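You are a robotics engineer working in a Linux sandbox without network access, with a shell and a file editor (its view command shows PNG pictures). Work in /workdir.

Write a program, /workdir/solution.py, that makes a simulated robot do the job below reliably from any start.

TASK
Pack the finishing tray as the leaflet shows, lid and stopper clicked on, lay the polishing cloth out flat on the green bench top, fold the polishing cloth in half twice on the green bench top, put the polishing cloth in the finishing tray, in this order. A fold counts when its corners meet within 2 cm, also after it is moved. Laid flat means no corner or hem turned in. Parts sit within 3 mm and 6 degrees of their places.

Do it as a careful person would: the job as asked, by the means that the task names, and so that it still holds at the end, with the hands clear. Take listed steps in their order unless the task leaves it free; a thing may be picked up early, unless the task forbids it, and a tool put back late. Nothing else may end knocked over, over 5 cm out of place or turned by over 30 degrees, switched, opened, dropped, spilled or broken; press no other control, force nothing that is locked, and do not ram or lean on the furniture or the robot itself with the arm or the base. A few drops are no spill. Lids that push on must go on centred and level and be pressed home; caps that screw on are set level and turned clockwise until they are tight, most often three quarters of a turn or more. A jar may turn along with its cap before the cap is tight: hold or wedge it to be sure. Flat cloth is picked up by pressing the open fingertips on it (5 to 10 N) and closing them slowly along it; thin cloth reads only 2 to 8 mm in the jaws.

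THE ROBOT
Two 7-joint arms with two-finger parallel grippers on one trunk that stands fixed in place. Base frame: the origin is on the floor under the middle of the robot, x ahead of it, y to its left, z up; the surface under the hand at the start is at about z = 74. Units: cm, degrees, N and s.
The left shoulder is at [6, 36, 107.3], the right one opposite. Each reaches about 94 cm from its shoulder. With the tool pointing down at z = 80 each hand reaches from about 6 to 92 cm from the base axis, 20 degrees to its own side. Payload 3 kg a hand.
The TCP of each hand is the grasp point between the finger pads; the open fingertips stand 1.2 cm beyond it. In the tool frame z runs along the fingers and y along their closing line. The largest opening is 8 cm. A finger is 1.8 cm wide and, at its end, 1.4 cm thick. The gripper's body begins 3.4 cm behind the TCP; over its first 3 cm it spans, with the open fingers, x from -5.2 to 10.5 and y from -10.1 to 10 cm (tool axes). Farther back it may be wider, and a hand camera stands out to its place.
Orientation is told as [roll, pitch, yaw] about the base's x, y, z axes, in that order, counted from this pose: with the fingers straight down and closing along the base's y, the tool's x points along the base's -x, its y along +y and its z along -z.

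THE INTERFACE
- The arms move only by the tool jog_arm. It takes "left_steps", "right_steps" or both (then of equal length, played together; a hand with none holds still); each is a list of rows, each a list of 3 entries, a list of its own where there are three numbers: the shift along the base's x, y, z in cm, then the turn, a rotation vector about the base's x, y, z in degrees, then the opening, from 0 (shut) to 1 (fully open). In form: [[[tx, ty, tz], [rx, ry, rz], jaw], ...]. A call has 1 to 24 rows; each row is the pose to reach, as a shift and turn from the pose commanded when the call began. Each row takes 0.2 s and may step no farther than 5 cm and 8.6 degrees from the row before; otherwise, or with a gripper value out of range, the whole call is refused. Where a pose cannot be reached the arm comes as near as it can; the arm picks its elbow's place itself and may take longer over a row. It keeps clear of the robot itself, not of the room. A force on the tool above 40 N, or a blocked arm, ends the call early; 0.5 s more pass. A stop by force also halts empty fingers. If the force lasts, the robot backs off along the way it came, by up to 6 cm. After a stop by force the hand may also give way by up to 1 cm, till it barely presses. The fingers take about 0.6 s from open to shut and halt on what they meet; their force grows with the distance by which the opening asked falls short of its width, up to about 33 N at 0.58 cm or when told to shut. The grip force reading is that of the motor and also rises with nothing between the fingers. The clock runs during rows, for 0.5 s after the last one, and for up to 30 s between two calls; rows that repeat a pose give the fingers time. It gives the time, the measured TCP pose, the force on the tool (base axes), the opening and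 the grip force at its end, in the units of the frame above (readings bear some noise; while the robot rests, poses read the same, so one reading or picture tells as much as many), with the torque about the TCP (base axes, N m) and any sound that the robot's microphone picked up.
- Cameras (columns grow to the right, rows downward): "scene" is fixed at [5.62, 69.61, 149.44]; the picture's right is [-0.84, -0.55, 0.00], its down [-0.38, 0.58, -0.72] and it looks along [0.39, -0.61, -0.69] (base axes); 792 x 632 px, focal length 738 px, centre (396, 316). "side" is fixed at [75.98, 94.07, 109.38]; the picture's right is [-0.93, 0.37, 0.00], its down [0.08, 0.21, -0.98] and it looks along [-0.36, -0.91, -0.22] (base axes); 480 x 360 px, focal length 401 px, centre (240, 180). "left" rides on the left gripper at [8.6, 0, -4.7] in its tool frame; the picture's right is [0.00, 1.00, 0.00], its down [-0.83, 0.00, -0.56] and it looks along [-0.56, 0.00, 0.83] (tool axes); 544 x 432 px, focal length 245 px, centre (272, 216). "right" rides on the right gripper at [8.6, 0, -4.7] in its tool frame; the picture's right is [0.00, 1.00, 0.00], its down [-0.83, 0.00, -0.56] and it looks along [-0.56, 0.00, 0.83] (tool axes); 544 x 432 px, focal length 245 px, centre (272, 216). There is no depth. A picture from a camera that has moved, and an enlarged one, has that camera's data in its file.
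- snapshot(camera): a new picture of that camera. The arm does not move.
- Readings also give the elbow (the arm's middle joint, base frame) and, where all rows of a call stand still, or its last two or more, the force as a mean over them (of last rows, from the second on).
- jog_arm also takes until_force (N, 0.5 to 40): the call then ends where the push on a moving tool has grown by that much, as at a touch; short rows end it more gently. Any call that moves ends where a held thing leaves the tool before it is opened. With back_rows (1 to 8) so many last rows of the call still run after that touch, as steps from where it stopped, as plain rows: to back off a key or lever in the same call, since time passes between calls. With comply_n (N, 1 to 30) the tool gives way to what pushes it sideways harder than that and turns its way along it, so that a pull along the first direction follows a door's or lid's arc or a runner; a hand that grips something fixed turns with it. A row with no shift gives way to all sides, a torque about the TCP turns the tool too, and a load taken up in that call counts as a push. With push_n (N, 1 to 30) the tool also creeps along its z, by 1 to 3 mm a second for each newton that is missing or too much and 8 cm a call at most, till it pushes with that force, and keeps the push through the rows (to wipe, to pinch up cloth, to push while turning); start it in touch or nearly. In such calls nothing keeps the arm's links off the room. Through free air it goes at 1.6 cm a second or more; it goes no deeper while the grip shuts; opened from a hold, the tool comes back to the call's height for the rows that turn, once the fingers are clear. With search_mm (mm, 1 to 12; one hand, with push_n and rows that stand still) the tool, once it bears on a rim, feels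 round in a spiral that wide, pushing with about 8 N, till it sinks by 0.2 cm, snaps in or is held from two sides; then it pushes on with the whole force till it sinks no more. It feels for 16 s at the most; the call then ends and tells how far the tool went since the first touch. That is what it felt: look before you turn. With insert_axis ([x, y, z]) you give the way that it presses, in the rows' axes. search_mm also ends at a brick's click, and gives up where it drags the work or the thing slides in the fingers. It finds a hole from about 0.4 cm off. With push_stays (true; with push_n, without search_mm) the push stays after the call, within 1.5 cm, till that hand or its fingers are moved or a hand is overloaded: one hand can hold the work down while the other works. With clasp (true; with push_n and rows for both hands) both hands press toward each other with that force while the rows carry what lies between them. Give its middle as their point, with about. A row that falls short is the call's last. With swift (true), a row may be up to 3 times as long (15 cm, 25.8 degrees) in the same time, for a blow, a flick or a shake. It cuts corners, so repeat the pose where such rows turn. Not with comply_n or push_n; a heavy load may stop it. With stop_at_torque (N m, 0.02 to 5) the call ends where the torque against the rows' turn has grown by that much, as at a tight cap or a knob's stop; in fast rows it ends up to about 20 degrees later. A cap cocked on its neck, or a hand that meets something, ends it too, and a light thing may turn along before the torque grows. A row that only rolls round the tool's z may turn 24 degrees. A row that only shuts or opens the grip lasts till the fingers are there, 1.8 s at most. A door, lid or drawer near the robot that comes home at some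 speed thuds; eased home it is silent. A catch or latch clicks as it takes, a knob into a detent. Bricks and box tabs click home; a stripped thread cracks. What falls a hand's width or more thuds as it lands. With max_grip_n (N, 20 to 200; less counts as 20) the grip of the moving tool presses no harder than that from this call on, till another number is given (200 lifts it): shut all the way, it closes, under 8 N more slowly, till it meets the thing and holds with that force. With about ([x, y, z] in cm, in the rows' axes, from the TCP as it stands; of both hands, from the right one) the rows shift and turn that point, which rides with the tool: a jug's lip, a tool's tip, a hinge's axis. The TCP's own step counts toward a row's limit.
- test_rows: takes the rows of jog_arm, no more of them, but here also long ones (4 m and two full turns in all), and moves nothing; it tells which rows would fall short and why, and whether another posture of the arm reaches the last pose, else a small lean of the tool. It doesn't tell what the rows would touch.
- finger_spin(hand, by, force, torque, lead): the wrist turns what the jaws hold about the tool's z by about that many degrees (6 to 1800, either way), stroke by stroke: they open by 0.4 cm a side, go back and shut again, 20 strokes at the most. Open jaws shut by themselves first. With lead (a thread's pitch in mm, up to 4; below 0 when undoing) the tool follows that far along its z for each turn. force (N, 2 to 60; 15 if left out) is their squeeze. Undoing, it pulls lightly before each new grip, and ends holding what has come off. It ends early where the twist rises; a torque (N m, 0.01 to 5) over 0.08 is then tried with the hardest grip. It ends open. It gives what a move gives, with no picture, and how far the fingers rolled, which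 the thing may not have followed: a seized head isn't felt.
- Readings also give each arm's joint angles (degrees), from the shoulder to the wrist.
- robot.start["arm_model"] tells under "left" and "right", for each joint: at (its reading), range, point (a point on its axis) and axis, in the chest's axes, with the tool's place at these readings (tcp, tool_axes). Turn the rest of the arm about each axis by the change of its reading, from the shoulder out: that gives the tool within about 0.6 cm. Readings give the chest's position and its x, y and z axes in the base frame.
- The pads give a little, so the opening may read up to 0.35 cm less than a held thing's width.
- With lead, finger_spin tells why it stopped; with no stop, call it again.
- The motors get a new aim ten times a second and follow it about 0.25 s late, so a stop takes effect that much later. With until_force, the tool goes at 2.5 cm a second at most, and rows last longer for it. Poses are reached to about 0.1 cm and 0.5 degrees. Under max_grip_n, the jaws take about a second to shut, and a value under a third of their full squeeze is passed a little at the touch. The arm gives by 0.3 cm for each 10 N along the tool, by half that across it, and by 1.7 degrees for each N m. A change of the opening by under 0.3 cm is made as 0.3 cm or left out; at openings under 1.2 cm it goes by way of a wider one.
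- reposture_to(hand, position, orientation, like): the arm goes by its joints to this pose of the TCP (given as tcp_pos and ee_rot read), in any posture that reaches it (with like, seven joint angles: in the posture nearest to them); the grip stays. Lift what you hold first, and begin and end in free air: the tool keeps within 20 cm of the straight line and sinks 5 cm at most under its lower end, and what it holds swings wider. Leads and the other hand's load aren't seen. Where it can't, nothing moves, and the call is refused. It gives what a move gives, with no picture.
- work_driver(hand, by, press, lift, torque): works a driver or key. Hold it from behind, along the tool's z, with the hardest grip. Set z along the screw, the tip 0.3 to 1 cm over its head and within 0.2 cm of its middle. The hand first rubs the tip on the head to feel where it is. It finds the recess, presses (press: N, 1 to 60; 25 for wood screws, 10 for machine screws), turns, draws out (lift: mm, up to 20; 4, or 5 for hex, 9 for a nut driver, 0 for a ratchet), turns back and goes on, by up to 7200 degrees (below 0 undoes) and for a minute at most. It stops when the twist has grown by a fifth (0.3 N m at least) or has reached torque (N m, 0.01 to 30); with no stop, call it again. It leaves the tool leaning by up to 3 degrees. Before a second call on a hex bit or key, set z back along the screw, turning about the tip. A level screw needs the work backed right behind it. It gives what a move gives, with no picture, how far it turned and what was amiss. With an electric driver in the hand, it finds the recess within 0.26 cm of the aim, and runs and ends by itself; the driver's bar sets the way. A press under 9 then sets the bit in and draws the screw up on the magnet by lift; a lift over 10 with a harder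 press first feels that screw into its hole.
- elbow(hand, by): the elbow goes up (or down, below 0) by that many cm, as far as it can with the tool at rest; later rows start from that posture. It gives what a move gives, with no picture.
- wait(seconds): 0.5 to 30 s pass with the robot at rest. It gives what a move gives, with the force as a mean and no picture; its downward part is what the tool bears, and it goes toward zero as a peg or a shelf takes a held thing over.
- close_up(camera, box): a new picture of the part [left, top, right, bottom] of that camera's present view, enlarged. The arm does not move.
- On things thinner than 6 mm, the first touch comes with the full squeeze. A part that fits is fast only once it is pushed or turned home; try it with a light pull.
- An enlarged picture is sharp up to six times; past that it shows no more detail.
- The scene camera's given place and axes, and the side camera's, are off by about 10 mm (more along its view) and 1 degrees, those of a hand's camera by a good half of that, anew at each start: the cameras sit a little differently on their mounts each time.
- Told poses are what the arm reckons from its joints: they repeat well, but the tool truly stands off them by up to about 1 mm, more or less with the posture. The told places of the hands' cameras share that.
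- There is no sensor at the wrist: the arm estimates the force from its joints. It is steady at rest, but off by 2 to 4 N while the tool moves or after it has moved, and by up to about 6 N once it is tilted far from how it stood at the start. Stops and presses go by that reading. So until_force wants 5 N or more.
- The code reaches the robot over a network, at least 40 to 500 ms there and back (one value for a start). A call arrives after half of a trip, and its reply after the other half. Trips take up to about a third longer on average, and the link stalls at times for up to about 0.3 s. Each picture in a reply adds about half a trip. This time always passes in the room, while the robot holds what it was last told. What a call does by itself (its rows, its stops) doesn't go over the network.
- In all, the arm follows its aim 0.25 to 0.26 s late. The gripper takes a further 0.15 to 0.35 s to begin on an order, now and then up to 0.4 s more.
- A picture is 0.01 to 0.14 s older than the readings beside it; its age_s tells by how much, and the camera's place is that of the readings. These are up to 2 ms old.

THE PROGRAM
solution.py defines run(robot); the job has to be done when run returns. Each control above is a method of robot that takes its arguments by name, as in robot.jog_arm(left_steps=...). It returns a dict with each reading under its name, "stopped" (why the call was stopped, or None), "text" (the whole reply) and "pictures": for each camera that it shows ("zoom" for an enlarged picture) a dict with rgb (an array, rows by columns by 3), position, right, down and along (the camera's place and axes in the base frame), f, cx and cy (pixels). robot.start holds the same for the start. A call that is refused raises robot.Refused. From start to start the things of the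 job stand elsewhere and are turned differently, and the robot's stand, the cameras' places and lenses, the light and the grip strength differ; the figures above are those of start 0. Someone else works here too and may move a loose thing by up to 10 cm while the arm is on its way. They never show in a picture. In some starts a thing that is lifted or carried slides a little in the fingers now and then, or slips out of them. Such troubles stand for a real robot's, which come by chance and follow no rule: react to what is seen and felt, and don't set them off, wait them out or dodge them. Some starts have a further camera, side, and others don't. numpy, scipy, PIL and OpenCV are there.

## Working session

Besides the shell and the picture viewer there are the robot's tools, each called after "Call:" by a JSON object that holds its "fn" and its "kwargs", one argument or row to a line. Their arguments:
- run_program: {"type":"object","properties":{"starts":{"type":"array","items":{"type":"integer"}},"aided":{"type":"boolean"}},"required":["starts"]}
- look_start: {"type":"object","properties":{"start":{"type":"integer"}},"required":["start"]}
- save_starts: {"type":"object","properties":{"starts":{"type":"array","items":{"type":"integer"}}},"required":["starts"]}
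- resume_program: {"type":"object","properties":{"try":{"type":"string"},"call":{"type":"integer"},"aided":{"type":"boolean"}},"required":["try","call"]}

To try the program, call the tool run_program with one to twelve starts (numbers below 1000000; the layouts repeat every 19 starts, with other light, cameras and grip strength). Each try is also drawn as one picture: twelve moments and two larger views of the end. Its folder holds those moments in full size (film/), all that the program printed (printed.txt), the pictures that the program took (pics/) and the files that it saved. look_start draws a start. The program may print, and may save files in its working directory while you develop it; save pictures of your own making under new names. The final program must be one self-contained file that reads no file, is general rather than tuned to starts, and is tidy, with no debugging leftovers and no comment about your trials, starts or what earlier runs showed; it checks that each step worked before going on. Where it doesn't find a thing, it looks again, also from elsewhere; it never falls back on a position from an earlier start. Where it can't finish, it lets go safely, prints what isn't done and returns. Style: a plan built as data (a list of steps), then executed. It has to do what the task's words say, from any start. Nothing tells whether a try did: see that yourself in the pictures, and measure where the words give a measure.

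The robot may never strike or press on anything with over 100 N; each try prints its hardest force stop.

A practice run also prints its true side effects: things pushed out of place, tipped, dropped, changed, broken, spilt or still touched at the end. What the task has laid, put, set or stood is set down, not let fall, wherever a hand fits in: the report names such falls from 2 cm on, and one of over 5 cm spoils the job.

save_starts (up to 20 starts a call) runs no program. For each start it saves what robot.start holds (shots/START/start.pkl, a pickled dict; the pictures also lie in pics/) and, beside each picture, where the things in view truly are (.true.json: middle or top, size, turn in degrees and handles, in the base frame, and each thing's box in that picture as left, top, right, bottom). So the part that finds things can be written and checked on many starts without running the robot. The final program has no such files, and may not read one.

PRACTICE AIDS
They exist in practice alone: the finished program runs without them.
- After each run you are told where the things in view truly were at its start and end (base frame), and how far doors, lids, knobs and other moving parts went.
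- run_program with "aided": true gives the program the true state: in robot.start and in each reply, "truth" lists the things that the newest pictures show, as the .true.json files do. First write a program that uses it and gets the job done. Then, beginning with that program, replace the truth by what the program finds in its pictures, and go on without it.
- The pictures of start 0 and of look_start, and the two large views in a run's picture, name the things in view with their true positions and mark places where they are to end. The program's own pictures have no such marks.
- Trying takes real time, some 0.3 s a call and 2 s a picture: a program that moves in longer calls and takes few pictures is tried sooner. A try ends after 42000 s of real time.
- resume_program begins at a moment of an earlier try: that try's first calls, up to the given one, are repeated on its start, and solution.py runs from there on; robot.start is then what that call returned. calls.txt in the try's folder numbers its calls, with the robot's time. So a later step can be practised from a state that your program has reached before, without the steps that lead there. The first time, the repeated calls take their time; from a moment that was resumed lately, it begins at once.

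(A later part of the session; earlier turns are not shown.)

```bash
cd /workdir && cat src/g_sheet* src/i_fold* src/j_plan*
```

```text
# ---------------------------------------------------------------- the cloth's shape

CLOTH_SIDE = 33.3
SPACING = 0.25
LOW = 0.65
CORNERS = np.array([[-1.0, -1.0], [1.0, -1.0], [1.0, 1.0], [-1.0, 1.0]])


def smoothed(image, sigma):
    return cv2.GaussianBlur(image, (0, 0), sigma)


def cloth_pixels(view):
    """Masks of the cloth, with its deep folds and sheen, and of all that is cloth or bench."""
    masks, brush = colours(view), np.ones((7, 7), np.uint8)
    cloth = masks["yellow"] | (cv2.morphologyEx(masks["yellow"].astype(np.uint8), cv2.MORPH_CLOSE, brush) > 0) & ~masks["green"]
    either = cv2.morphologyEx((cloth | masks["green"]).astype(np.uint8), cv2.MORPH_CLOSE, brush)
    return cloth.astype(np.float32), (cv2.erode(either, brush) * clear_of_fingers(view)).astype(np.float32)


def relief(views, usable, grid):
    """The height over the bench at which the views agree best on the mottle, for each cell."""
    greys = [np.log(view.rgb[..., :2].astype(np.float32).mean(-1) + 8) for view in views]
    heights, scores = np.arange(-0.5, 4.0, 0.1), []
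    for height in heights:
        points, details = grid.points(BENCH_Z + height), []
        for view, grey, mask in zip(views, greys, usable):
            layers = view.sample(np.dstack([grey * mask, mask]), points)
            fine, coarse = smoothed(layers, 1.0), smoothed(layers, 4.0)
            detail = (fine[..., 0] / (fine[..., 1] + 1e-4) - coarse[..., 0] / (coarse[..., 1] + 1e-4)) * layers[..., 1]
            details.append(detail / np.sqrt(smoothed(detail ** 2, 5.0) + 1e-5))
        scores.append(smoothed(sum(details) ** 2 - sum(detail ** 2 for detail in details), 5.0))
    return heights[np.argmax(scores, 0)]


def extent(points):
    """The sides of the smallest rectangle round these points: the one nearer to the base's x, then the other."""
    _, sides, angle = cv2.minAreaRect(np.asarray(points, np.float32))
    return np.array(sides if abs(wrap(angle, 180)) < 45 else sides[::-1])


@dataclass(eq=False)
class Anchor:
    """A point of the edge to lift the cloth by, and how much it looks like a corner and like a hem (0 to 1)."""
    point: np.ndarray
    inward: np.ndarray
    angle: float
    corner: float
    hem: float


class Outline:
    """The cloth's edge on the bench, anticlockwise from above, and its height, from several views."""

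    def __init__(self, views, site):
        grid = Grid(site.bench[0] - 4, site.bench[1] + 4, 0.125)
        points = grid.points(BENCH_Z + 0.1)
        cloth, usable = zip(*map(cloth_pixels, views))
        seen = np.array([view.sample(clear_of_fingers(view).astype(np.float32), points) > 0.99 for view in views])
        hits = np.array([view.sample(mask, points) > 0.5 for view, mask in zip(views, cloth)]) & seen
        common = ndimage.binary_opening((hits == seen).all(0) & seen.any(0), np.ones((3, 3)))
        common &= np.all((points[..., :2] > site.bench[0] - 2) & (points[..., :2] < site.bench[1] + 2), -1)
        labels, _ = ndimage.label(common)
        sizes = np.bincount(labels[site.open_bench(points) & common], minlength=1)
        if sizes.max() * grid.cell ** 2 < 60:
            raise Trouble("the cloth is not in sight")
        mask = ndimage.binary_fill_holes(labels == sizes.argmax())
        self.area = mask.sum() * grid.cell ** 2
        self.openness = self.area / CLOTH_SIDE ** 2
        self.centre = grid.world(np.argwhere(mask).mean(0))
        loop = max(cv2.findContours(mask.astype(np.uint8), cv2.RETR_EXTERNAL, cv2.CHAIN_APPROX_NONE)[0], key=len)
        loop = ndimage.gaussian_filter1d(grid.world(loop[:, 0, ::-1]), 1.5, 0, mode="wrap")
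        loop = loop if cv2.contourArea(loop.astype(np.float32), True) > 0 else loop[::-1]
        loop = np.vstack([loop, loop[:1]])
        run = np.r_[0, np.cumsum(np.linalg.norm(np.diff(loop, axis=0), axis=1))]
        self.edge = np.column_stack([np.interp(np.arange(0, run[-1], SPACING), run, loop[:, k]) for k in (0, 1)])

        self.grid = Grid(self.edge.min(0) - 5, self.edge.max(0) + 5, 0.15)
        cells = self.grid.points(BENCH_Z)
        depth = (ndimage.distance_transform_edt(mask) - ndimage.distance_transform_edt(~mask)) * grid.cell
        self.depths = ndimage.map_coordinates(depth, np.moveaxis(grid.cells(cells), -1, 0), order=1, mode="nearest")
        self.heights = relief(views, usable, self.grid)
        self.heights -= np.median(self.heights[(self.depths < -2.5) & site.open_bench(cells, 2.0)])
        inward = across(self.ahead(0.5) - self.ahead(-0.5))
        self.raised = np.maximum(self.height(self.edge + 0.2 * inward), self.height(self.edge + 1.2 * inward) - 0.2)
        self.raised[~site.open_bench(self.edge, -0.3)] = 2 * LOW
        self.overhang = site.bench[0][0] + 0.3 - self.quad()[:, 0]

    def read(self, layer, xy):
        return ndimage.map_coordinates(layer, np.moveaxis(self.grid.cells(xy), -1, 0), order=1, mode="nearest")

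    def height(self, xy):
        return self.read(self.heights, xy)

    def depth(self, xy):
        """How far inside the edge these points lie."""
        return self.read(self.depths, xy)

    def ahead(self, cm):
        return np.roll(self.edge, -int(round(cm / SPACING)), 0)

    def angles(self, near=0.75, far=3.5):
        """The inner angle at each point of the edge, in degrees."""
        onward, back = self.ahead(far) - self.ahead(near), self.ahead(-far) - self.ahead(-near)
        return (bearing(back.T) - bearing(onward.T)) % 360

    def tips(self, widest):
        """Indices of the edge's convex points."""
        sharp = self.angles(0.0, 2.0)
        return np.flatnonzero((sharp == ndimage.minimum_filter1d(sharp, 21, mode="wrap")) & (sharp < widest))

    def corners(self):
        """Points that look like the cloth's own corners, as {index: likeness from 0 to 1}."""
        angles = self.angles()
        raised = ndimage.uniform_filter1d(self.raised, 25, mode="wrap")
        return {i: np.exp(-0.5 * ((angles[i] - 88) / 17) ** 2) / (1 + (raised[i] / LOW) ** 4) for i in self.tips(125.0)}

    def hems(self):
        """The first and last index of each straight stretch of the edge that lies flat, longest first."""
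        count = len(self.edge)
        loop, lifted = np.vstack([self.edge] * 2), np.tile(self.raised > LOW, 2)
        runs = []
        for first in np.flatnonzero(~lifted[:count]):
            points = loop[first:first + int(1.1 * CLOTH_SIDE / SPACING)] - loop[first]
            chords = points / (np.linalg.norm(points, axis=1, keepdims=True) + 1e-9)
            steps = np.arange(len(points))
            bow = np.abs(np.tril(across(chords) @ points.T)).max(1)
            share = np.cumsum(lifted[first + steps]) / (steps + 1)
            fits = (bow < 0.45 + 0.03 * steps * SPACING) & (share < 0.25) & ~lifted[first + steps]
            runs.append((first, first + steps[fits].max()))
        hems, taken = [], np.zeros(count, bool)
        for first, last in sorted(runs, key=lambda run: -np.linalg.norm(loop[run[1]] - loop[run[0]])):
            covered = np.arange(first, last) % count
            if len(covered) * SPACING > 6 and taken[covered].mean() < 0.3:
                taken[covered] = True
                hems.append((first, last % count))
        return hems

    def anchors(self):
        """The corners, the ends of the hems and the other tips of the edge."""
        corners, angles, found = self.corners(), self.angles(), []
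        flat = ndimage.uniform_filter1d((self.raised < LOW).astype(float), 17, mode="wrap")
        inward = across(self.ahead(3.0) - self.ahead(-3.0))
        likely = sorted((i for i in corners if corners[i] > 0.3), key=corners.get, reverse=True)
        for i in [*likely, *np.ravel(self.hems()), *self.tips(150.0)]:
            if all(np.linalg.norm(self.edge[i] - other.point) > 2.5 for other in found):
                found.append(Anchor(self.edge[i], unit(inward[i]), angles[i], corners.get(i, 0.0), min(2 * flat[i], 1.0)))
        return found

    def promise(self, first, second):
        """The share of the cloth that should lie open after it has been lifted by these two anchors."""
        span, both = np.linalg.norm(second.point - first.point), first.corner * second.corner
        gaps = np.linalg.norm(np.linspace(first.point, second.point, 20)[:, None] - self.edge, axis=-1)
        along_hem = np.mean((gaps.min(1) < 1.8) & (self.raised[gaps.argmin(1)] < LOW))
        along_edge = np.mean(gaps.min(1) < 1.8)
        by_chord = 0.22 + 0.006 * min(span, 36.0) + 0.05 * (first.hem + second.hem)
        if span > CLOTH_SIDE + 2:
            return by_chord - 0.02 * max(span - 38.0, 0.0)
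        by_hem = 0.33 + 0.016 * span
        by_corners = 0.6 + 0.2 * along_edge * (span > CLOTH_SIDE - 5)
        gain = max(min(1.25 * along_hem, 1.0) ** 2 * (by_hem - by_chord), both * (by_corners - by_chord))
        return by_chord + gain + 0.04 * (first.corner + second.corner)

    def quad(self):
        """The four points of the edge that enclose the most: near right, far right, far left, near left."""
        picks = [int(np.argmax(self.edge @ heading(a))) for a in (225, 315, 45, 135)]
        for k in list(range(4)) * 3:
            before, after = self.edge[picks[k - 1]], self.edge[picks[(k + 1) % 4]]
            picks[k] = int(np.argmax(self.edge @ across(before - after)))
        first = int(np.argmax((self.edge[picks] - self.centre) @ heading(225)))
        return self.edge[np.roll(picks, -first)]

    def rim(self, start, way):
        """Where the edge crosses the ray from this point inside."""
        offsets = self.edge - start
        return self.edge[np.argmin(np.abs(offsets @ across(way)) + 100 * (offsets @ way < 0))]

    def slack(self):
        """How far the worst of the four corners is from that of the taut square."""
        quad = self.quad()
        quad -= quad.mean(0)
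        ideal = CORNERS * CLOTH_SIDE / 2
        spin = np.degrees(np.arctan2(np.sum(across(ideal) * quad), np.sum(ideal * quad)))
        return np.linalg.norm(quad - ideal @ turn(UP, spin)[:2, :2].T, axis=1).max()

    def lying_out(self):
        """For each point of the quad, whether it is one of the cloth's corners and rests on the bench."""
        angles, quad = self.angles(0.5, 2.5), self.quad()
        sharp = self.edge[[i for i in self.tips(125.0) if 55 < angles[i] < 108]]
        low = (self.height(quad + 0.02 * (self.centre - quad)) < LOW + 0.1) & (self.overhang < 0)
        return low & [np.linalg.norm(sharp - corner, axis=1).min(initial=9) < 1.0 for corner in quad]

    def frame(self):
        """The corners of the smallest rectangle round the cloth, in the order of the quad."""
        box = cv2.boxPoints(cv2.minAreaRect(self.edge.astype(np.float32))).astype(float)
        return box[np.linalg.norm(self.quad()[:, None] - box, axis=-1).argmin(1)]

    def is_open(self):
        """Whether only waves and small ears keep the cloth from lying flat; a short side without waves is doubled."""
        quad, out = self.quad(), self.lying_out()
        for k in np.flatnonzero(out & np.roll(out, 1)):
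            side = np.linspace(quad[k - 1], quad[k], 60) * 0.9 + self.centre * 0.1
            if np.linalg.norm(quad[k] - quad[k - 1]) < CLOTH_SIDE - 2 and self.height(side).max() < LOW + 0.2:
                return False
        out |= self.overhang > 0
        return self.openness > 0.82 and out.sum() > 1 and (out | (np.linalg.norm(self.frame() - quad, axis=1) < 4.5)).all()

    def is_flat(self):
        return self.openness > 0.965 and self.slack() < 0.9 and self.overhang.max() < 1.0


# ---------------------------------------------------------------- folding and stowing the cloth

DRAG = 29.0
TAUT = 0.4
SPINE_OPENING = 4.6
SPINE_DEPTH = 2.3
SPINE_LIFTS = (0.0, 4.5, 6.5, 8.0)
FOUR_LAYERS = (0.265, 0.9)


@dataclass(frozen=True, eq=False)
class Fold:
    """The corners between which the crease runs, the way it is carried, how it is pinched, and the size that results."""
    sides: tuple
    way: np.ndarray
    opening: float
    force: float
    insets: dict
    pitches: tuple
    size: tuple


FIRST_FOLD = Fold(([2, 3], [0, 1]), AHEAD[:2], 4.3, 5.5, {"left": 1.3, "right": 1.3}, (-10, 0, 8, 15, 23, 30, 40), (16.8, 33.6))
SECOND_FOLD = Fold(([1, 2], [0, 3]), -LEFTWARD[:2], 4.6, 6.0, {"left": 1.1, "right": 1.3}, (-12, -16, -20), (16.8, 16.6))


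def roomy_y(x, distance):
    """The y at which the right hand, at this x, is that far from its shoulder."""
    return SHOULDER["right"][1] + np.sqrt(max(distance ** 2 - (x - SHOULDER["right"][0]) ** 2, 0.0))


class Folder(ClothHands):
    """Folds the flat cloth along lifted creases and draws it into the tray."""

    def __init__(self, site):
        super().__init__(site)
        self.tolerance = 0.8

    def check_size(self, size, fold):
        """Corners that do not meet make the folded cloth larger by half their distance."""
        excess = size - fold.size
        log("size", size.round(2), "excess", excess.round(2))
        if excess.max() > self.tolerance or excess.min() < -1.2:
            self.tolerance = min(self.tolerance + 0.1, 1.1)
            raise Trouble("the cloth's corners do not meet")

    def straddles(self, hand, middle, line, fold):
        """Pinches across the crease, where that meets the cloth's edge."""
        outward = SIDE[hand] * line
        spot = self.outline.rim(middle, outward) - fold.insets[hand] * outward
        for pitch in fold.pitches:
            axes = tool(bearing(-outward), pitch)
            position = fingertips_at(spot, axes)
            yield Pinch(abs(pitch) / 30 + max(0.0, ROOMY - stretch(hand, position, axes)) ** 2, position, axes, fold.opening)

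    def landing(self, fold):
        """Where the crease is to come down, so that the hands have room for the step after."""
        if fold is FIRST_FOLD:
            return np.array([self.back - 13.2, max(roomy_y(self.back - 27, 48.0), self.site.tray.foot[1] + 34)])
        bay = self.site.tray.point(CLOTH_BAY)
        return np.array([bay[0], max(roomy_y(bay[0], 44.0), bay[1] + 26)])

    def pinch_doubled(self, pinches, force):
        """Pinch up both layers at both ends of the crease; whether the hands hold them.

        The lower layer rises in the right fingers only while the left hand holds the spine up, taut against them.
        """
        rig, left, right = self.rig, pinches["left"], pinches["right"]
        if not self.touch(pinches):
            return False
        self.press({"right": [(0.0, right.opening)]}, force, push_stays=True)
        self.gather({"left": left}, force)
        span = left.position - right.position
        radius = np.linalg.norm(span) - 1.0
        for low, high in zip(SPINE_LIFTS, SPINE_LIFTS[1:]):
            if low:
                rig.move("right", right.position + UP * 0.1, step=0.3)
                self.press({"right": [(0.0, width) for width in np.linspace(0, right.opening, 14)]}, force, push_stays=True)
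            rig.follow({"left": [(left.position + UP * z + unit(span) * (np.sqrt(radius ** 2 - z ** 2) - radius), None, 0.0)
                                 for z in np.linspace(low, high, 8)]})
            self.gather({"right": right}, force)
            rig.follow({"right": [(right.position + UP * 1.0, None, 0.0)] * 2})
            log("pinched", *[rig.width(h) for h in pinches])
            if FOUR_LAYERS[0] < rig.width("right") < FOUR_LAYERS[1]:
                break
        rig.follow({h: [(pinch.position + UP * high, None, None)] for h, pinch in pinches.items()}, step=1.0)
        return all(map(self.holds, HANDS))

    def fold(self, fold):
        """Pinch up a ridge along the middle, lift it, and lay both halves down behind it."""
        rig, quad = self.rig, self.outline.quad()
        ends = [quad[side].mean(0) for side in fold.sides]
        line, landing, pole = unit(ends[0] - ends[1]), self.landing(fold), at(across(fold.way), 0)
        pinches = best_pair(*(self.straddles(h, np.mean(ends, 0), line, fold) for h in HANDS))
        take = partial(self.pinch, together=True) if fold is FIRST_FOLD else self.pinch_doubled
        if not pinches or not take(pinches, fold.force):
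            raise Trouble("the crease could not be pinched up")
        centre = np.mean([pinch.position for pinch in pinches.values()], 0)
        spin = turn(UP, wrap(bearing(fold.way) + 90 - bearing(line), 180))

        def path(*profile):
            legs = {h: [] for h in HANDS}
            for (h, pinch), (short, height, opening) in product(pinches.items(), profile):
                middle = np.maximum(landing - short * fold.way, [NEAREST_X, -np.inf])
                arm = spin @ at(pinch.position - centre, 0)
                position = at(middle, pinch.position[2] + height) + arm + TAUT * unit(arm)
                axes = turn(pole, self.lean(h, position, spin @ pinch.axes, pole)) @ spin @ pinch.axes
                legs[h].append((position, axes, opening / FULL_OPEN))
            return legs

        hang, free = (CLOTH_SIDE - fold.opening) / 2, fold.opening / 2 + 1
        lifted = path((DRAG, hang + 2, 0))
        rig.follow({h: [(pinches[h].position + UP * (hang - 2), None, None)] + lifted[h] for h in HANDS}, step=2.0)
        rig.call("wait", seconds=1.0)
        rel(rig, "hang")
        rig.follow(path((DRAG - 1, hang + 0.8, 0), (12, hang - 2.2, 0), (7, hang - 5.5, 0), (1.5, 1.5, 0), (0, 0.6, 0)), step=1.6)
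        rig.follow(path(*[(-opening / 2, 0.6, opening) for opening in np.minimum(np.arange(0.75, free + 2.5, 0.75), free)]))
        rig.follow(path((-free / 2, 9, free)), step=1.5)
        self.where = landing - 7 * fold.way
        tag("fold")
        self.check_size(extent(self.look().edge), fold)

    def in_tray(self):
        """Look down into the tray; points of the cloth in and round its bay."""
        site = self.site
        view, bay = site.view_tray(), site.tray.point(CLOTH_BAY, BAY_FLOOR + 0.8)
        grid = Grid(bay[:2] - 20, bay[:2] + 20, 0.125)
        points = grid.points(bay[2])
        cloth = (view.sample(cloth_pixels(view)[0], points) > 0.5) & (site.ground(points)[..., 2] < bay[2])
        keep(self.rig, view, bay, "tray")
        return grid.world(np.argwhere(largest(ndimage.binary_opening(cloth, np.ones((5, 5))))))

    def spine_pinch(self, pitch):
        """A pinch whose inner finger stays on the folded cloth while the outer one sweeps all its layers up."""
        corners = self.outline.quad()[:2]
        outward = across(unit(corners[0] - corners[1]))
        axes = turn(at(across(outward), 0), 3.0) @ tool(bearing(outward) + 90, pitch)
        spot = self.outline.rim(self.outline.centre - 0.7 * AHEAD[:2], outward) - (SPINE_DEPTH - SPINE_OPENING / 2) * outward
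        position = at(fingertips_at(spot, axes), BENCH_Z + 0.05 + finger_drop(axes, SPINE_OPENING))
        return Pinch(0.0, position, axes, SPINE_OPENING, drift=-0.465 * at(outward, 0))

    def stow(self):
        """Draw the folded cloth by its spine over the rim and into the tray's bay."""
        rig, site = self.rig, self.site
        self.in_tray()
        bay, inward = site.tray.point(CLOTH_BAY, BAY_FLOOR), -site.tray.axes[:, 1]
        profile = [bay + along * inward + UP * height for along, height in ((-16, 4.5), (-4, 4.0), (3, 2.5), (6, 0.8))]
        pitch = next((p for p in (0, 5, 10, 15) if all(stretch("right", point + UP * TIP, tool(0, p)) > NEAREST + 0.5
                                                       for point in profile)), 20)
        for _ in range(3):
            site.park("left")
            if self.pinch({"right": self.spine_pinch(pitch)}):
                break
            self.release(["right"])
            self.check_size(extent(self.look().edge), SECOND_FOLD)
        else:
            raise Trouble("the folded cloth could not be pinched up")
        axes = tool(site.tray.yaw, pitch)
        rel(rig, "swept")
        rig.follow({"right": [(point + UP * tip_height(axes), axes, None) for point in profile]}, step=1.5)
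        end = rig.pos("right")
        rig.follow({"right": [(end + inward * opening / 2, None, opening / FULL_OPEN) for opening in (1, 2, 3, 3, 3)]
                    + [(end + 1.5 * inward + UP * 6, None, None)]}, step=1.5)
        cloth = self.in_tray()
        if not len(cloth) or not site.in_bay(cloth, -0.5).all():
            raise Trouble("the cloth is not inside the tray's bay")
        self.check_size(extent(cloth), SECOND_FOLD)

    def retrieve(self, cloth):
        """Pinch the cloth up out of the tray and set it down on the bench."""
        rig, site = self.rig, self.site
        spot = cloth[np.argmin(np.linalg.norm(cloth - cloth.mean(0), axis=1))]
        axes = tool(0, self.lean("right", at(spot, 86.0), tool()))
        if not self.pinch({"right": Pinch(0.0, fingertips_at(spot, axes) + UP * BAY_FLOOR, axes, SPINE_OPENING)}):
            raise Trouble("the cloth could not be taken out of the tray")
        high, low = at(self.middle + [8, -14], HANG_Z), at(self.middle + [0, 8], BENCH_Z + 4)
        rig.follow({"right": [(at([high[0], spot[1] + 6], 100), tool(), None), (high, None, None), (low, None, None)]}, step=2.5)
        self.release(["right"])
        self.where = self.middle

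    def lay_flat(self):
        """Spread the cloth on the bench, wherever an earlier step has left it."""
        if self.outline is not None:
            cloth = self.in_tray()
            cloth = cloth[self.site.in_bay(cloth, 5.5)]
            if len(cloth) > 500:
                self.retrieve(cloth)
        self.spread()

    def let_go(self):
        """After a failed step, lower what the hands still hold of the cloth, and open them."""
        rig, hands = self.rig, [h for h in HANDS if self.holds(h)]
        if hands:
            rig.follow({h: [(np.minimum(rig.pos(h), self.site.ground(rig.pos(h)) + UP * 5), None, None)] for h in hands},
                       step=1.0, until_force=10.0)
            self.release(hands)
        self.site.lift_hands()


# ---------------------------------------------------------------- the plan

@dataclass
class Step:
    """An action that checks its own result, how to let go after it fails, and how many steps back the plan then resumes."""
    goal: str
    action: Callable
    let_go: Callable
    tries: int
    back: int = 0


def make_plan(site):
    packer, folder = Packer(site), Folder(site)
    return [
        Step("find the things on the bench", site.survey, site.lift_hands, 3),
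        *[Step(f"pack the {part.name}", partial(packer.pack, part), packer.put_aside, 10) for part in PARTS],
        Step("lay the cloth out flat", folder.lay_flat, folder.let_go, 4),
        Step("fold the cloth in half", partial(folder.fold, FIRST_FOLD), folder.let_go, 6, back=1),
        Step("fold the cloth in half again", partial(folder.fold, SECOND_FOLD), folder.let_go, 6, back=2),
        Step("put the cloth in the tray", folder.stow, folder.let_go, 4, back=3),
    ]


def attempt(robot, goal, action):
    """Carry the action out; whether it worked."""
    try:
        action()
    except (Trouble, robot.Refused) as trouble:
        print(f"Could not {goal}: {trouble}")
        log("TROUBLE", goal, trouble)
        return False
    log("DONE", goal)
    return True


def execute(robot, plan):
    """Work through the plan; the steps that remain undone."""
    index = 0
    while index < len(plan):
        step = plan[index]
        if attempt(robot, step.goal, step.action):
            index += 1
            continue
        attempt(robot, "let go", step.let_go)
        step.tries -= 1
        if not step.tries:
            break
        index -= step.back
    return plan[index:]


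def run(robot):
    site = Workplace(Rig(robot))
    undone = execute(robot, make_plan(site))
    attempt(robot, "take the hands clear", site.lift_hands)
    print("Not done: " + ", ".join(step.goal for step in undone) if undone else "The job is done.")
```

```bash
cd /workdir && cat src/h_cloth*
```

```text
# ---------------------------------------------------------------- handling the cloth

PINCH_OPENING = 4.2
EAR_OPENING = 3.6
PINCH_FORCE = 7.0
FINGER_STEP = 0.34
LEAST_FORCE = 3.2
ROOMY = 35.0
HANG_Z = 117.0
NEAREST_X = 16.0
LEAN_BACK = 15.0
ROUNDS = 30


@dataclass
class Pinch:
    """A pose for the open fingertips on the cloth, and how far inside the hem that is."""
    cost: float
    position: np.ndarray
    axes: np.ndarray
    opening: float = PINCH_OPENING
    inside: float = 0.0
    drift: np.ndarray = 0.0


@dataclass
class Lift:
    """Pinches for both hands on one hem; once that is swung square, the hands lay it away (1) or toward (-1) the robot."""
    cost: float
    pinches: dict
    spin: float
    way: int


def fingertips_at(xy, axes):
    """The TCP's position when the fingertips rest on the cloth at this point."""
    return at(xy - TIP * axes[:2, 2], BENCH_Z + 0.1 + tip_height(axes))


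def finger_drop(axes, opening):
    """How far the TCP stands above the lower of the opened fingers."""
    return tip_height(axes) + (opening / 2 + 1.4) * abs(axes[2, 1])


def best_pair(left, right):
    """The cheapest two of these pinches that the hands can make at once, as {hand: pinch}; empty if there are none."""
    for a, b in sorted(product(left, right), key=lambda pair: pair[0].cost + pair[1].cost):
        if arms_apart((a.position, a.axes), (b.position, b.axes)):
            return {"left": a, "right": b}
    return {}


class ClothHands:
    """Looking at the cloth, pinching it up and laying it down."""

    def __init__(self, site):
        self.site, self.rig = site, site.rig
        self.where = self.outline = None
        self.tare, self.missed = {}, []

    @property
    def front(self):
        return self.site.bench[0][0]

    @property
    def lane(self):
        return max(0.0, self.site.tray.foot[1] + 38)

    @property
    def back(self):
        leaflet = self.site.leaflet
        return np.interp([self.lane - 18, self.lane + 18], leaflet[:, 1], leaflet[:, 0]).min()

    @property
    def middle(self):
        """Where the cloth is laid out: between the bench's edge and the leaflet, and not too near the shoulders."""
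        return np.array([max((self.front + self.back) / 2, min(38.5, self.back - 18)), self.lane])

    def look(self):
        """Measure the cloth from four pictures."""
        site = self.site
        if self.where is None:
            self.where = site.heap[:, :2].mean(0) if len(site.heap) else self.middle
            site.heap = np.zeros((0, 3))
        x, y = min(self.where[0], 56.0), float(np.clip(self.where[1], -8, 14))
        views = [view for back, z, pitch in ((0, 119, 21), (18, 117, -2)) for view in site.views_from(
            {h: eye_pose([max(x - back, 22), y + 18 * SIDE[h], z], 0, pitch) for h in HANDS})]
        self.outline = Outline(views, site)
        self.where = self.outline.centre
        note(self.rig, views, self.outline)
        return self.outline

    def poses_at(self, hand, xy, yaws, opening, margin=0.8):
        """The ways in which the hand can set its fingertips down here with one of these yaws."""
        obstacles, found = self.site.obstacles(), []
        obstacles = obstacles[np.linalg.norm(obstacles[:, :2] - xy, axis=1) < 35]
        for yaw in yaws:
            for pitch in (0, 15, -15, 30):
                axes = tool(yaw, pitch)
                position = fingertips_at(xy, axes)
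                cramped = max(0.0, ROOMY - stretch(hand, position, axes))
                if (cramped < 6.0 and reachable(hand, position, axes)
                        and (not len(obstacles) or clearance(obstacles, position, axes, opening) > margin)):
                    cost = abs(pitch) / 30 + abs(twist(hand, position, axes) + 10) / 150 + cramped / 2
                    found.append(Pinch(cost, position, axes, opening))
        return found

    def pinches(self, hand, anchor, inward, margin=0.1):
        """Pinches near this anchor that have both fingertips that far inside the cloth, best first."""
        outline, target, found = self.outline, anchor.point, []
        offsets = Grid((-8, -8), (8, 8), 0.2).points(0)[..., :2].reshape(-1, 2)
        offsets = offsets[outline.depth(target + offsets @ [inward, across(inward)]) > 0.8 + margin]
        centres = target + offsets @ [inward, across(inward)]
        again = any(np.linalg.norm(target - xy) < 7 for xy in self.missed)
        opening, overlap = PINCH_OPENING + 0.8 * again, 0.8 if anchor.corner > 0.7 and not again and margin < 1 else 1.5
        spans = np.array([[x, side * y] for side in (1, -1) for x in (-0.9, 0.9) for y in (0.8, opening / 2, opening / 2 + overlap)])
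        shunned = sum(2.0 * (np.linalg.norm(centres - xy, axis=1) < 1.5) for xy in self.missed)
        for yaw in bearing(inward) + np.arange(-67.5, 91, 22.5):
            prints = centres[:, None] + spans @ [heading(yaw), heading(yaw + 90)]
            cost = (np.abs(offsets) @ [0.6, 0.35] + 1.2 * np.maximum(outline.height(prints).max(1) - LOW, 0)
                    + shunned + 100 * ((outline.depth(prints) < margin) | ~self.site.open_bench(prints)).any(1))
            if cost.min(initial=100) < 100:
                best = int(np.argmin(cost))
                inside = offsets[best, 0] + opening / 2 * abs(heading(yaw + 90) @ inward)
                found += [Pinch(pose.cost + cost[best], pose.position, pose.axes, opening, inside)
                          for pose in self.poses_at(hand, centres[best], (yaw, yaw + 180), opening)]
        return sorted(found, key=lambda pinch: pinch.cost)

    def lean(self, hand, position, axes, line=LEFTWARD, wish=0.0):
        """The angle nearest to the wish at which the tool can lean about this line, for the arm's reach and the leaflet's sake."""
        backdrop = self.site.backdrop()
        return next((a for a in sorted(np.arange(-45, 46, 7.5), key=lambda a: abs(a - wish - 0.1))
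                     if NEAREST + 1.0 < stretch(hand, position, turn(line, a) @ axes) < FARTHEST
                     and clearance(backdrop, position, turn(line, a) @ axes, PINCH_OPENING) > 0.8), wish)

    def lifts(self, first, second, top_only):
        """The best way to lift the cloth by two anchors for each way of sharing them between the hands.

        Fingertips that keep off the edge take the top layer only, which opens a doubled cloth.
        """
        outline, span = self.outline, np.linalg.norm(second.point - first.point)
        if (outline.centre - first.point) @ across(second.point - first.point) < 0:
            first, second = second, first
        inward, promise = across(unit(second.point - first.point)), outline.promise(first, second)
        for way, ends in ((-1, (first, second)), (1, (second, first))):
            spin = wrap(90 - bearing(ends[0].point - ends[1].point))
            if abs(spin) > 115:
                continue
            options = {h: [] for h in HANDS}
            for h, end in zip(HANDS, ends):
                for pinch in self.pinches(h, end, inward, 1.5 if top_only and end.angle > 65 else 0.1):
                    yaw = yaw_of(h, pinch.axes) + spin
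                    if -185 < SIDE[h] * yaw < 50 and len(options[h]) < 24:
                        pinch.cost += abs(wrap(yaw + 90, 180)) / (10 if promise > 0.8 else 60)
                        options[h].append(pinch)
            pinches = best_pair(*options.values())
            if pinches:
                cost = sum(pinch.cost for pinch in pinches.values()) + abs(spin) / 90 - 40 * promise
                yield Lift(cost - 2 * way * (outline.openness > 0.8), pinches, spin, way)

    def best_lift(self, top_only):
        outline, best = self.outline, None
        pairs = [pair for pair in combinations(outline.anchors(), 2) if np.linalg.norm(pair[0].point - pair[1].point) > 12.5]
        for pair in sorted(pairs, key=lambda pair: -outline.promise(*pair))[:12]:
            if best is not None and 4 - 40 * outline.promise(*pair) > best.cost:
                break
            best = min(filter(None, [best, *self.lifts(*pair, top_only)]), key=lambda lift: lift.cost, default=None)
        return best

    def take_tare(self):
        self.tare = {h: float(np.clip(self.rig.force(h)[2], -2.5, 2.5)) for h in HANDS}

    def touch(self, pinches):
        """Set the fingertips down on the cloth; whether they got to their places."""
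        rig, legs = self.rig, {}
        mark(rig, pinches)
        for h, pinch in pinches.items():
            wide, jaw = at(pinch.position[:2] + [-3, 6 * SIDE[h] * (len(pinches) - 1)], 101.0), pinch.opening / FULL_OPEN
            legs[h] = [((rig.pos(h) + wide) / 2, between(h, rig.axes(h), pinch.axes, 0.5), jaw), (wide, pinch.axes, jaw),
                       (at(pinch.position, 85.0), pinch.axes, jaw)]
        rig.follow(legs)
        rig.raise_elbows()
        rig.follow({h: [(pinch.position + UP * 1.5, pinch.axes, None)] for h, pinch in pinches.items()}, step=1.5)
        if any(np.linalg.norm(rig.pos(h) - pinch.position - UP * 1.5) > 0.7 for h, pinch in pinches.items()):
            return False
        self.take_tare()
        for h, pinch in pinches.items():
            felt = rig.move(h, pinch.position + UP * 0.05, pinch.axes, step=0.3, until_force=6.0)["stopped"]
            if not felt and np.linalg.norm(rig.pos(h) - pinch.position) > 0.6:
                return False
        return True

    def press(self, strokes, force=PINCH_FORCE, **options):
        """Keep the fingertips pressed down through {hand: [(shift, opening), ...]}; a tightly folded arm presses less."""
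        rig, tare = self.rig, max(self.tare[h] for h in strokes)
        gentle = min(np.interp(stretch(h, rig.pos(h), rig.axes(h)), (31.5, 34, 38), (LEAST_FORCE, 6.0, 14.0)) + self.tare[h]
                     for h in strokes)
        force = max(min(force + tare, gentle), LEAST_FORCE + tare, 1.0)
        return rig.follow({h: [(rig.pos(h) + shift + 0.02 * (k % 2) * rig.axes(h)[:, 0], None, width / FULL_OPEN)
                               for k, (shift, width) in enumerate(stroke[:1] * 3 + stroke)]
                           for h, stroke in strokes.items()}, push_n=force, **options)

    def rise(self, height, hands=HANDS):
        self.rig.follow({h: [(self.rig.pos(h) + UP * height, None, None)] for h in hands}, step=1.5)

    def gather(self, pinches, force):
        """Close the pressed fingertips along the cloth, going on more gently after a stop by force."""
        rig = self.rig
        for _ in range(4):
            widths = {h: rig.width(h) for h in pinches}
            shut = np.r_[0, np.linspace(0, 1, int(max(widths.values()) / FINGER_STEP) + 1), 1, 1, 1]
            stopped = self.press({h: [(before * width * pinches[h].drift, (1 - now) * width) for before, now in zip(shut, shut[1:])]
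                                  for h, width in widths.items()}, force)["stopped"]
            if not stopped:
                break
            if "force" in stopped:
                force = max(force / 2, LEAST_FORCE)

    def pinch(self, pinches, force=PINCH_FORCE, together=False):
        """Pinch the cloth up; whether every hand holds it."""
        rig = self.rig
        if self.touch(pinches):
            for group in [pinches] if together else [{h: pinches[h]} for h in pinches]:
                self.gather(group, force)
            log("pinch", *["%s stretch %.0f tare %.1f z %.2f w %.2f" % (h, stretch(h, rig.pos(h), rig.axes(h)), self.tare[h], rig.pos(h)[2] - pinches[h].position[2], rig.width(h)) for h in pinches])
            rig.follow({h: [(rig.pos(h) + UP * 2.5, None, 0.0)] for h in pinches}, step=1.5)
            log("pinched", *[rig.width(h) for h in pinches])
        missed = [pinch.position[:2] for h, pinch in pinches.items() if not self.holds(h)]
        self.missed = missed and self.missed + missed
        return not missed

    def holds(self, hand):
        return 0.08 < self.rig.width(hand) < 1.8

    def release(self, hands=HANDS, opening=PINCH_OPENING):
        """Open the hands just over the bench, and lift them."""
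        rig, jaw = self.rig, opening / FULL_OPEN
        low = {h: at(rig.pos(h), max(rig.pos(h)[2], BENCH_Z + 0.6 + finger_drop(rig.axes(h), opening))) for h in hands}
        rig.follow({h: [(low[h], None, jaw / 2), (None, None, jaw), (None, None, jaw), (None, None, jaw),
                        (low[h] + UP * 8, None, None)] for h in hands}, step=2.0)

    def trail(self):
        """Lift the cloth by a corner or tip and draw it far along the bench, so that its lowest corner trails."""
        rig, site, outline = self.rig, self.site, self.outline
        for anchor in sorted(outline.anchors(), key=lambda anchor: anchor.angle - 100 * (anchor.corner + anchor.hem)):
            options = self.pinches("left", anchor, anchor.inward)
            if options:
                break
        else:
            raise Trouble("no edge of the cloth is within reach")
        site.park("right")
        if not self.pinch({"left": options[0]}):
            return self.release(["left"])
        x = float(np.clip(self.back - 18, 39, 52))
        end = np.array([x, min(site.bench[1][1] - 6, 40.0), BENCH_Z + 2.5])
        start, axes = np.array([x, max(site.tray.foot[1] + 20, end[1] - 58), 119.0]), tool(-90, -35)
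        while stretch("left", start, axes) > FARTHEST - 2:
            start[1] += 1.0
        here = rig.pos("left")
        rig.follow({"left": [(at((here + [x, here[1], 0]) / 2, 100), None, None),
                             (np.array([x, min(here[1], 15), 121]), between("left", rig.axes("left"), tool(-90), 0.5), None),
                             (start, axes, None), (start + [0, 12, -7], None, None),
                             (end + [0, -8, 2], tool(-90), None), (end, None, None)]}, step=3.5)
        self.release(["left"])
        self.where = end[:2] - [0, 22]

    def hang(self, lift):
        """Lift the hem, swing it square and pull it taut; the distance between the hands."""
        rig = self.rig
        held = {h: rig.pos(h) for h in HANDS}
        centre, gap = (held["left"] + held["right"]) / 2, np.linalg.norm(held["left"] - held["right"])
        top = at(self.middle, HANG_Z)
        rig.follow({h: [(at((centre + top) / 2 + turn(UP, lift.spin / 2) @ (held[h] - centre), 100),
                         turn(UP, lift.spin / 2) @ rig.axes(h), None),
                        (top + [0, SIDE[h] * gap / 2, 0], turn(UP, lift.spin) @ rig.axes(h), None)] for h in HANDS}, step=2.5)
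        rig.raise_elbows()
        for _ in range(3):
            taut = rig.follow({h: [(rig.pos(h) + [0, np.clip(21 - gap / 2, 0.5, 5.5) * SIDE[h], 0], None, None)] for h in HANDS},
                              step=0.25, until_force=5.0)["stopped"]
            gap = np.linalg.norm(rig.pos("left") - rig.pos("right"))
            if taut or gap > 41 or not all(map(self.holds, HANDS)):
                break
        rel(rig, "hang gap %.1f" % gap, picture=True)
        return gap - 0.3

    def lay(self, lift, gap):
        """Lower the hanging cloth while drawing it along, so that it comes down from its lower hem on.

        On the way out, the bench's edge strokes open what is turned under.
        """
        rig, way = self.rig, lift.way
        square = gap > 27 and all(abs(rig.axes(h)[0, 1]) > 0.9 for h in HANDS) and (way > 0 or self.front > 26)
        length = CLOTH_SIDE - np.mean([pinch.inside for pinch in lift.pinches.values()])
        start = max(self.front - 4, NEAREST_X) if way > 0 else self.back - 1
        end = self.middle[0] + way * (min(length, 28.5) - CLOTH_SIDE / 2 - 3.0 - square)
        sags = ((0, 6), (5, 10), (12, 15), (18, 18)) if way > 0 else ((0, -1), (3, 2), (10, 7), (17, 14.5))
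        profile = [(start - way, HANG_Z - BENCH_Z - TIP, 0), *[(start + way * run, length - sag, 0) for run, sag in sags],
                   (end - 6 * way, 6.5, LEAN_BACK), (end, 2.5, LEAN_BACK), (end - 0.7 * way, 1.0, LEAN_BACK),
                   (end - 0.7 * way, 0.5, LEAN_BACK)]
        paths = {h: [] for h in HANDS}
        for h, (x, height, lean) in product(HANDS, profile):
            upright = tool(yaw_of(h, rig.axes(h))) if gap > 22 else rig.axes(h)
            position = np.array([x, self.middle[1] + SIDE[h] * gap / 2, BENCH_Z + TIP + height])
            axes = turn(LEFTWARD, self.lean(h, position, upright, wish=-way * lean * (gap > 22))) @ upright
            paths[h].append((position + UP * (finger_drop(axes, 0.3) - TIP), axes, None))
        rig.follow({h: paths[h][:1] for h in HANDS}, step=2.5)
        rig.call("wait", seconds=1.0)
        rig.follow({h: paths[h][1:-2] for h in HANDS}, step=2.0)
        rig.follow({h: paths[h][-2:] for h in HANDS}, step=0.7)
        if square:
            self.draw_hem_out(way)
        else:
            self.slip_out()
        self.where = self.middle

    def draw_hem_out(self, way):
        """Let go of the hem with the front fingers pressed on it, so that it cannot fall back or curl under."""
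        rig, legs = self.rig, {}
        self.take_tare()
        for h in HANDS:
            axes = turn(LEFTWARD, 4.0 * way) @ tool(yaw_of(h, rig.axes(h)))
            legs[h] = [(fingertips_at((rig.pos(h) + TIP * rig.axes(h)[:, 2])[:2], axes) + UP * 0.15, axes, None)]
        rig.follow(legs, step=0.3, swing=5.0)
        pull = np.clip(self.back - 8.8 - max(rig.pos(h)[0] for h in HANDS), 0, 2.5)
        stroke = [(0.0, width) for width in np.linspace(0, 6.6, 12)] + [(run, 6.6) for run in np.linspace(0, pull, 8)]
        self.press({h: [(AHEAD * way * run + UP * 0.035 * width, width) for run, width in stroke] for h in HANDS}, 4.5)
        self.rise(8)

    def slip_out(self):
        """Open the hands a little and take them out sideways."""
        rig, jaw = self.rig, 2.0 / FULL_OPEN
        low = {h: rig.pos(h) + UP * abs(rig.axes(h)[2, 1]) for h in HANDS}
        rig.follow({h: [(low[h], None, jaw)] * 3 + [(low[h] + LEFTWARD * SIDE[h] * 3, None, jaw)] for h in HANDS}, step=1.0)
        self.release()

    def fingertips_on(self, hand, xy):
        """The poses in which the shut fingers can press on this point."""
        return self.poses_at(hand, xy, (0, -90 * SIDE[hand], 180), 0.0) if self.site.open_bench(xy, 0.7) else []

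    def smooth(self):
        """Press a fingertip on each corner of the slackest hem and draw them out; whether there was one to do."""
        quad, frame, out = self.outline.quad(), self.outline.frame(), self.outline.lying_out()
        centre = np.clip(frame.mean(0), self.middle - [0.5, 20], self.middle + [0.5, 20])
        spin = turn(UP, np.clip(bearing(frame[1] - frame[0]), -2, 2))[:2, :2]
        shifts = (centre + (CLOTH_SIDE / 2 + 0.3) * CORNERS @ spin.T - quad) * out[:, None]
        needs = (shifts * CORNERS).max(1)
        spots = np.where(out[:, None], quad - 1.5 * CORNERS, frame - 6.0 * CORNERS)
        for pair in sorted(([2, 1], [3, 0], [2, 3], [0, 1]), key=lambda pair: (sum(pair) != 3) - needs[pair].max()):
            pinches = best_pair(*(self.fingertips_on(h, spots[k]) for h, k in zip(HANDS, pair)))
            if needs[pair].max() > 0.8 and pinches:
                outward = CORNERS[pair].mean(0)
                strokes = shifts[pair] - np.outer(np.minimum(shifts[pair] @ outward, 0), outward)
                log("smooth", pair, strokes.round(1).tolist())
                if self.touch(pinches):
                    self.press({h: [(share * at(stroke, 0), 0.0) for share in np.linspace(0, 1, 12)]
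                                for h, stroke in zip(HANDS, strokes)}, LEAST_FORCE)
                self.rise(6)
                tag("smooth")
                return True
        return False

    def open_ear(self, k):
        """Brush this turned-in corner out and bend its crease the other way, while the other hand holds the cloth."""
        rig, frame, options = self.rig, self.outline.frame(), []
        outward = unit(frame[k] - frame.mean(0))
        for hand, held in product(HANDS, ((k + 1) % 4, k - 1)):
            yaws = bearing(outward) + np.add.outer((90, -90), (0, 15, -15, 30, -30)).ravel()
            poses = {hand: self.poses_at(hand, frame[k] - 2.8 * outward, yaws, EAR_OPENING, 0.2),
                     OTHER[hand]: self.fingertips_on(OTHER[hand], frame[held] - 5 * CORNERS[held])}
            for pose in poses[hand]:
                pose.cost += 3 * abs(pose.axes[2, 0]) + abs(pose.axes[:2, 0] @ outward)
                pose.position -= at(6 * outward, 0)
            options += [(hand, pinches) for pinches in [best_pair(poses["left"], poses["right"])] if pinches]
        if not options:
            return
        hand, pinches = min(options, key=lambda option: sum(pinch.cost for pinch in option[1].values()))
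        if self.touch(pinches):
            start = pinches[hand].position + UP * 0.15
            rig.follow({OTHER[hand]: [(None, None, None)] * 4}, push_n=LEAST_FORCE + 0.5, push_stays=True)
            rig.follow({hand: [(start, None, None), (start + at(6 * outward, 0), None, None)]}, step=0.6)
            self.press({hand: [(0.0, EAR_OPENING - less) for less in np.r_[np.linspace(0, 2, 6), np.linspace(2, 0, 6), 0, 0]]})
        self.rise(6)
        tag("ear %d" % k)

    def finish(self):
        """Smooth the cloth and open its ears, for as long as that promises to make it flat; whether it is."""
        opened = []
        for _ in range(7):
            if self.outline.is_flat() or not self.outline.is_open():
                break
            ears = np.flatnonzero(~self.outline.lying_out() & (self.outline.overhang < 0))
            if (len(ears) and self.outline.openness > 0.95) or not self.smooth():
                if not len(ears) or opened.count(ears[0]) > 1:
                    break
                self.open_ear(ears[0])
                opened.append(ears[0])
            self.look()
        return self.outline.is_flat()

    def spread(self):
        """Work the cloth open, each time lifting it by the two points that promise most, until it lies flat."""
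        widest, stalled = 0.0, 0
        for _ in range(ROUNDS):
            self.look()
            if self.finish():
                return
            outline = self.outline
            stalled = 0 if outline.openness > min(widest + 0.04, 0.75) else stalled + 1
            widest = max(widest, outline.openness)
            liftable = stalled < 4 and outline.centre[0] < self.back - 6
            lift = self.best_lift(stalled % 2 == 1 and not self.missed) if liftable else None
            if lift is None:
                tag("trail")
                widest = 0.0
                self.trail()
            elif self.pinch(lift.pinches):
                tag(("away" if lift.way > 0 else "toward") + " %.0f" % lift.cost)
                self.lay(lift, self.hang(lift))
            else:
                tag("miss")
                self.release()
        raise Trouble("the cloth does not lie flat")
```

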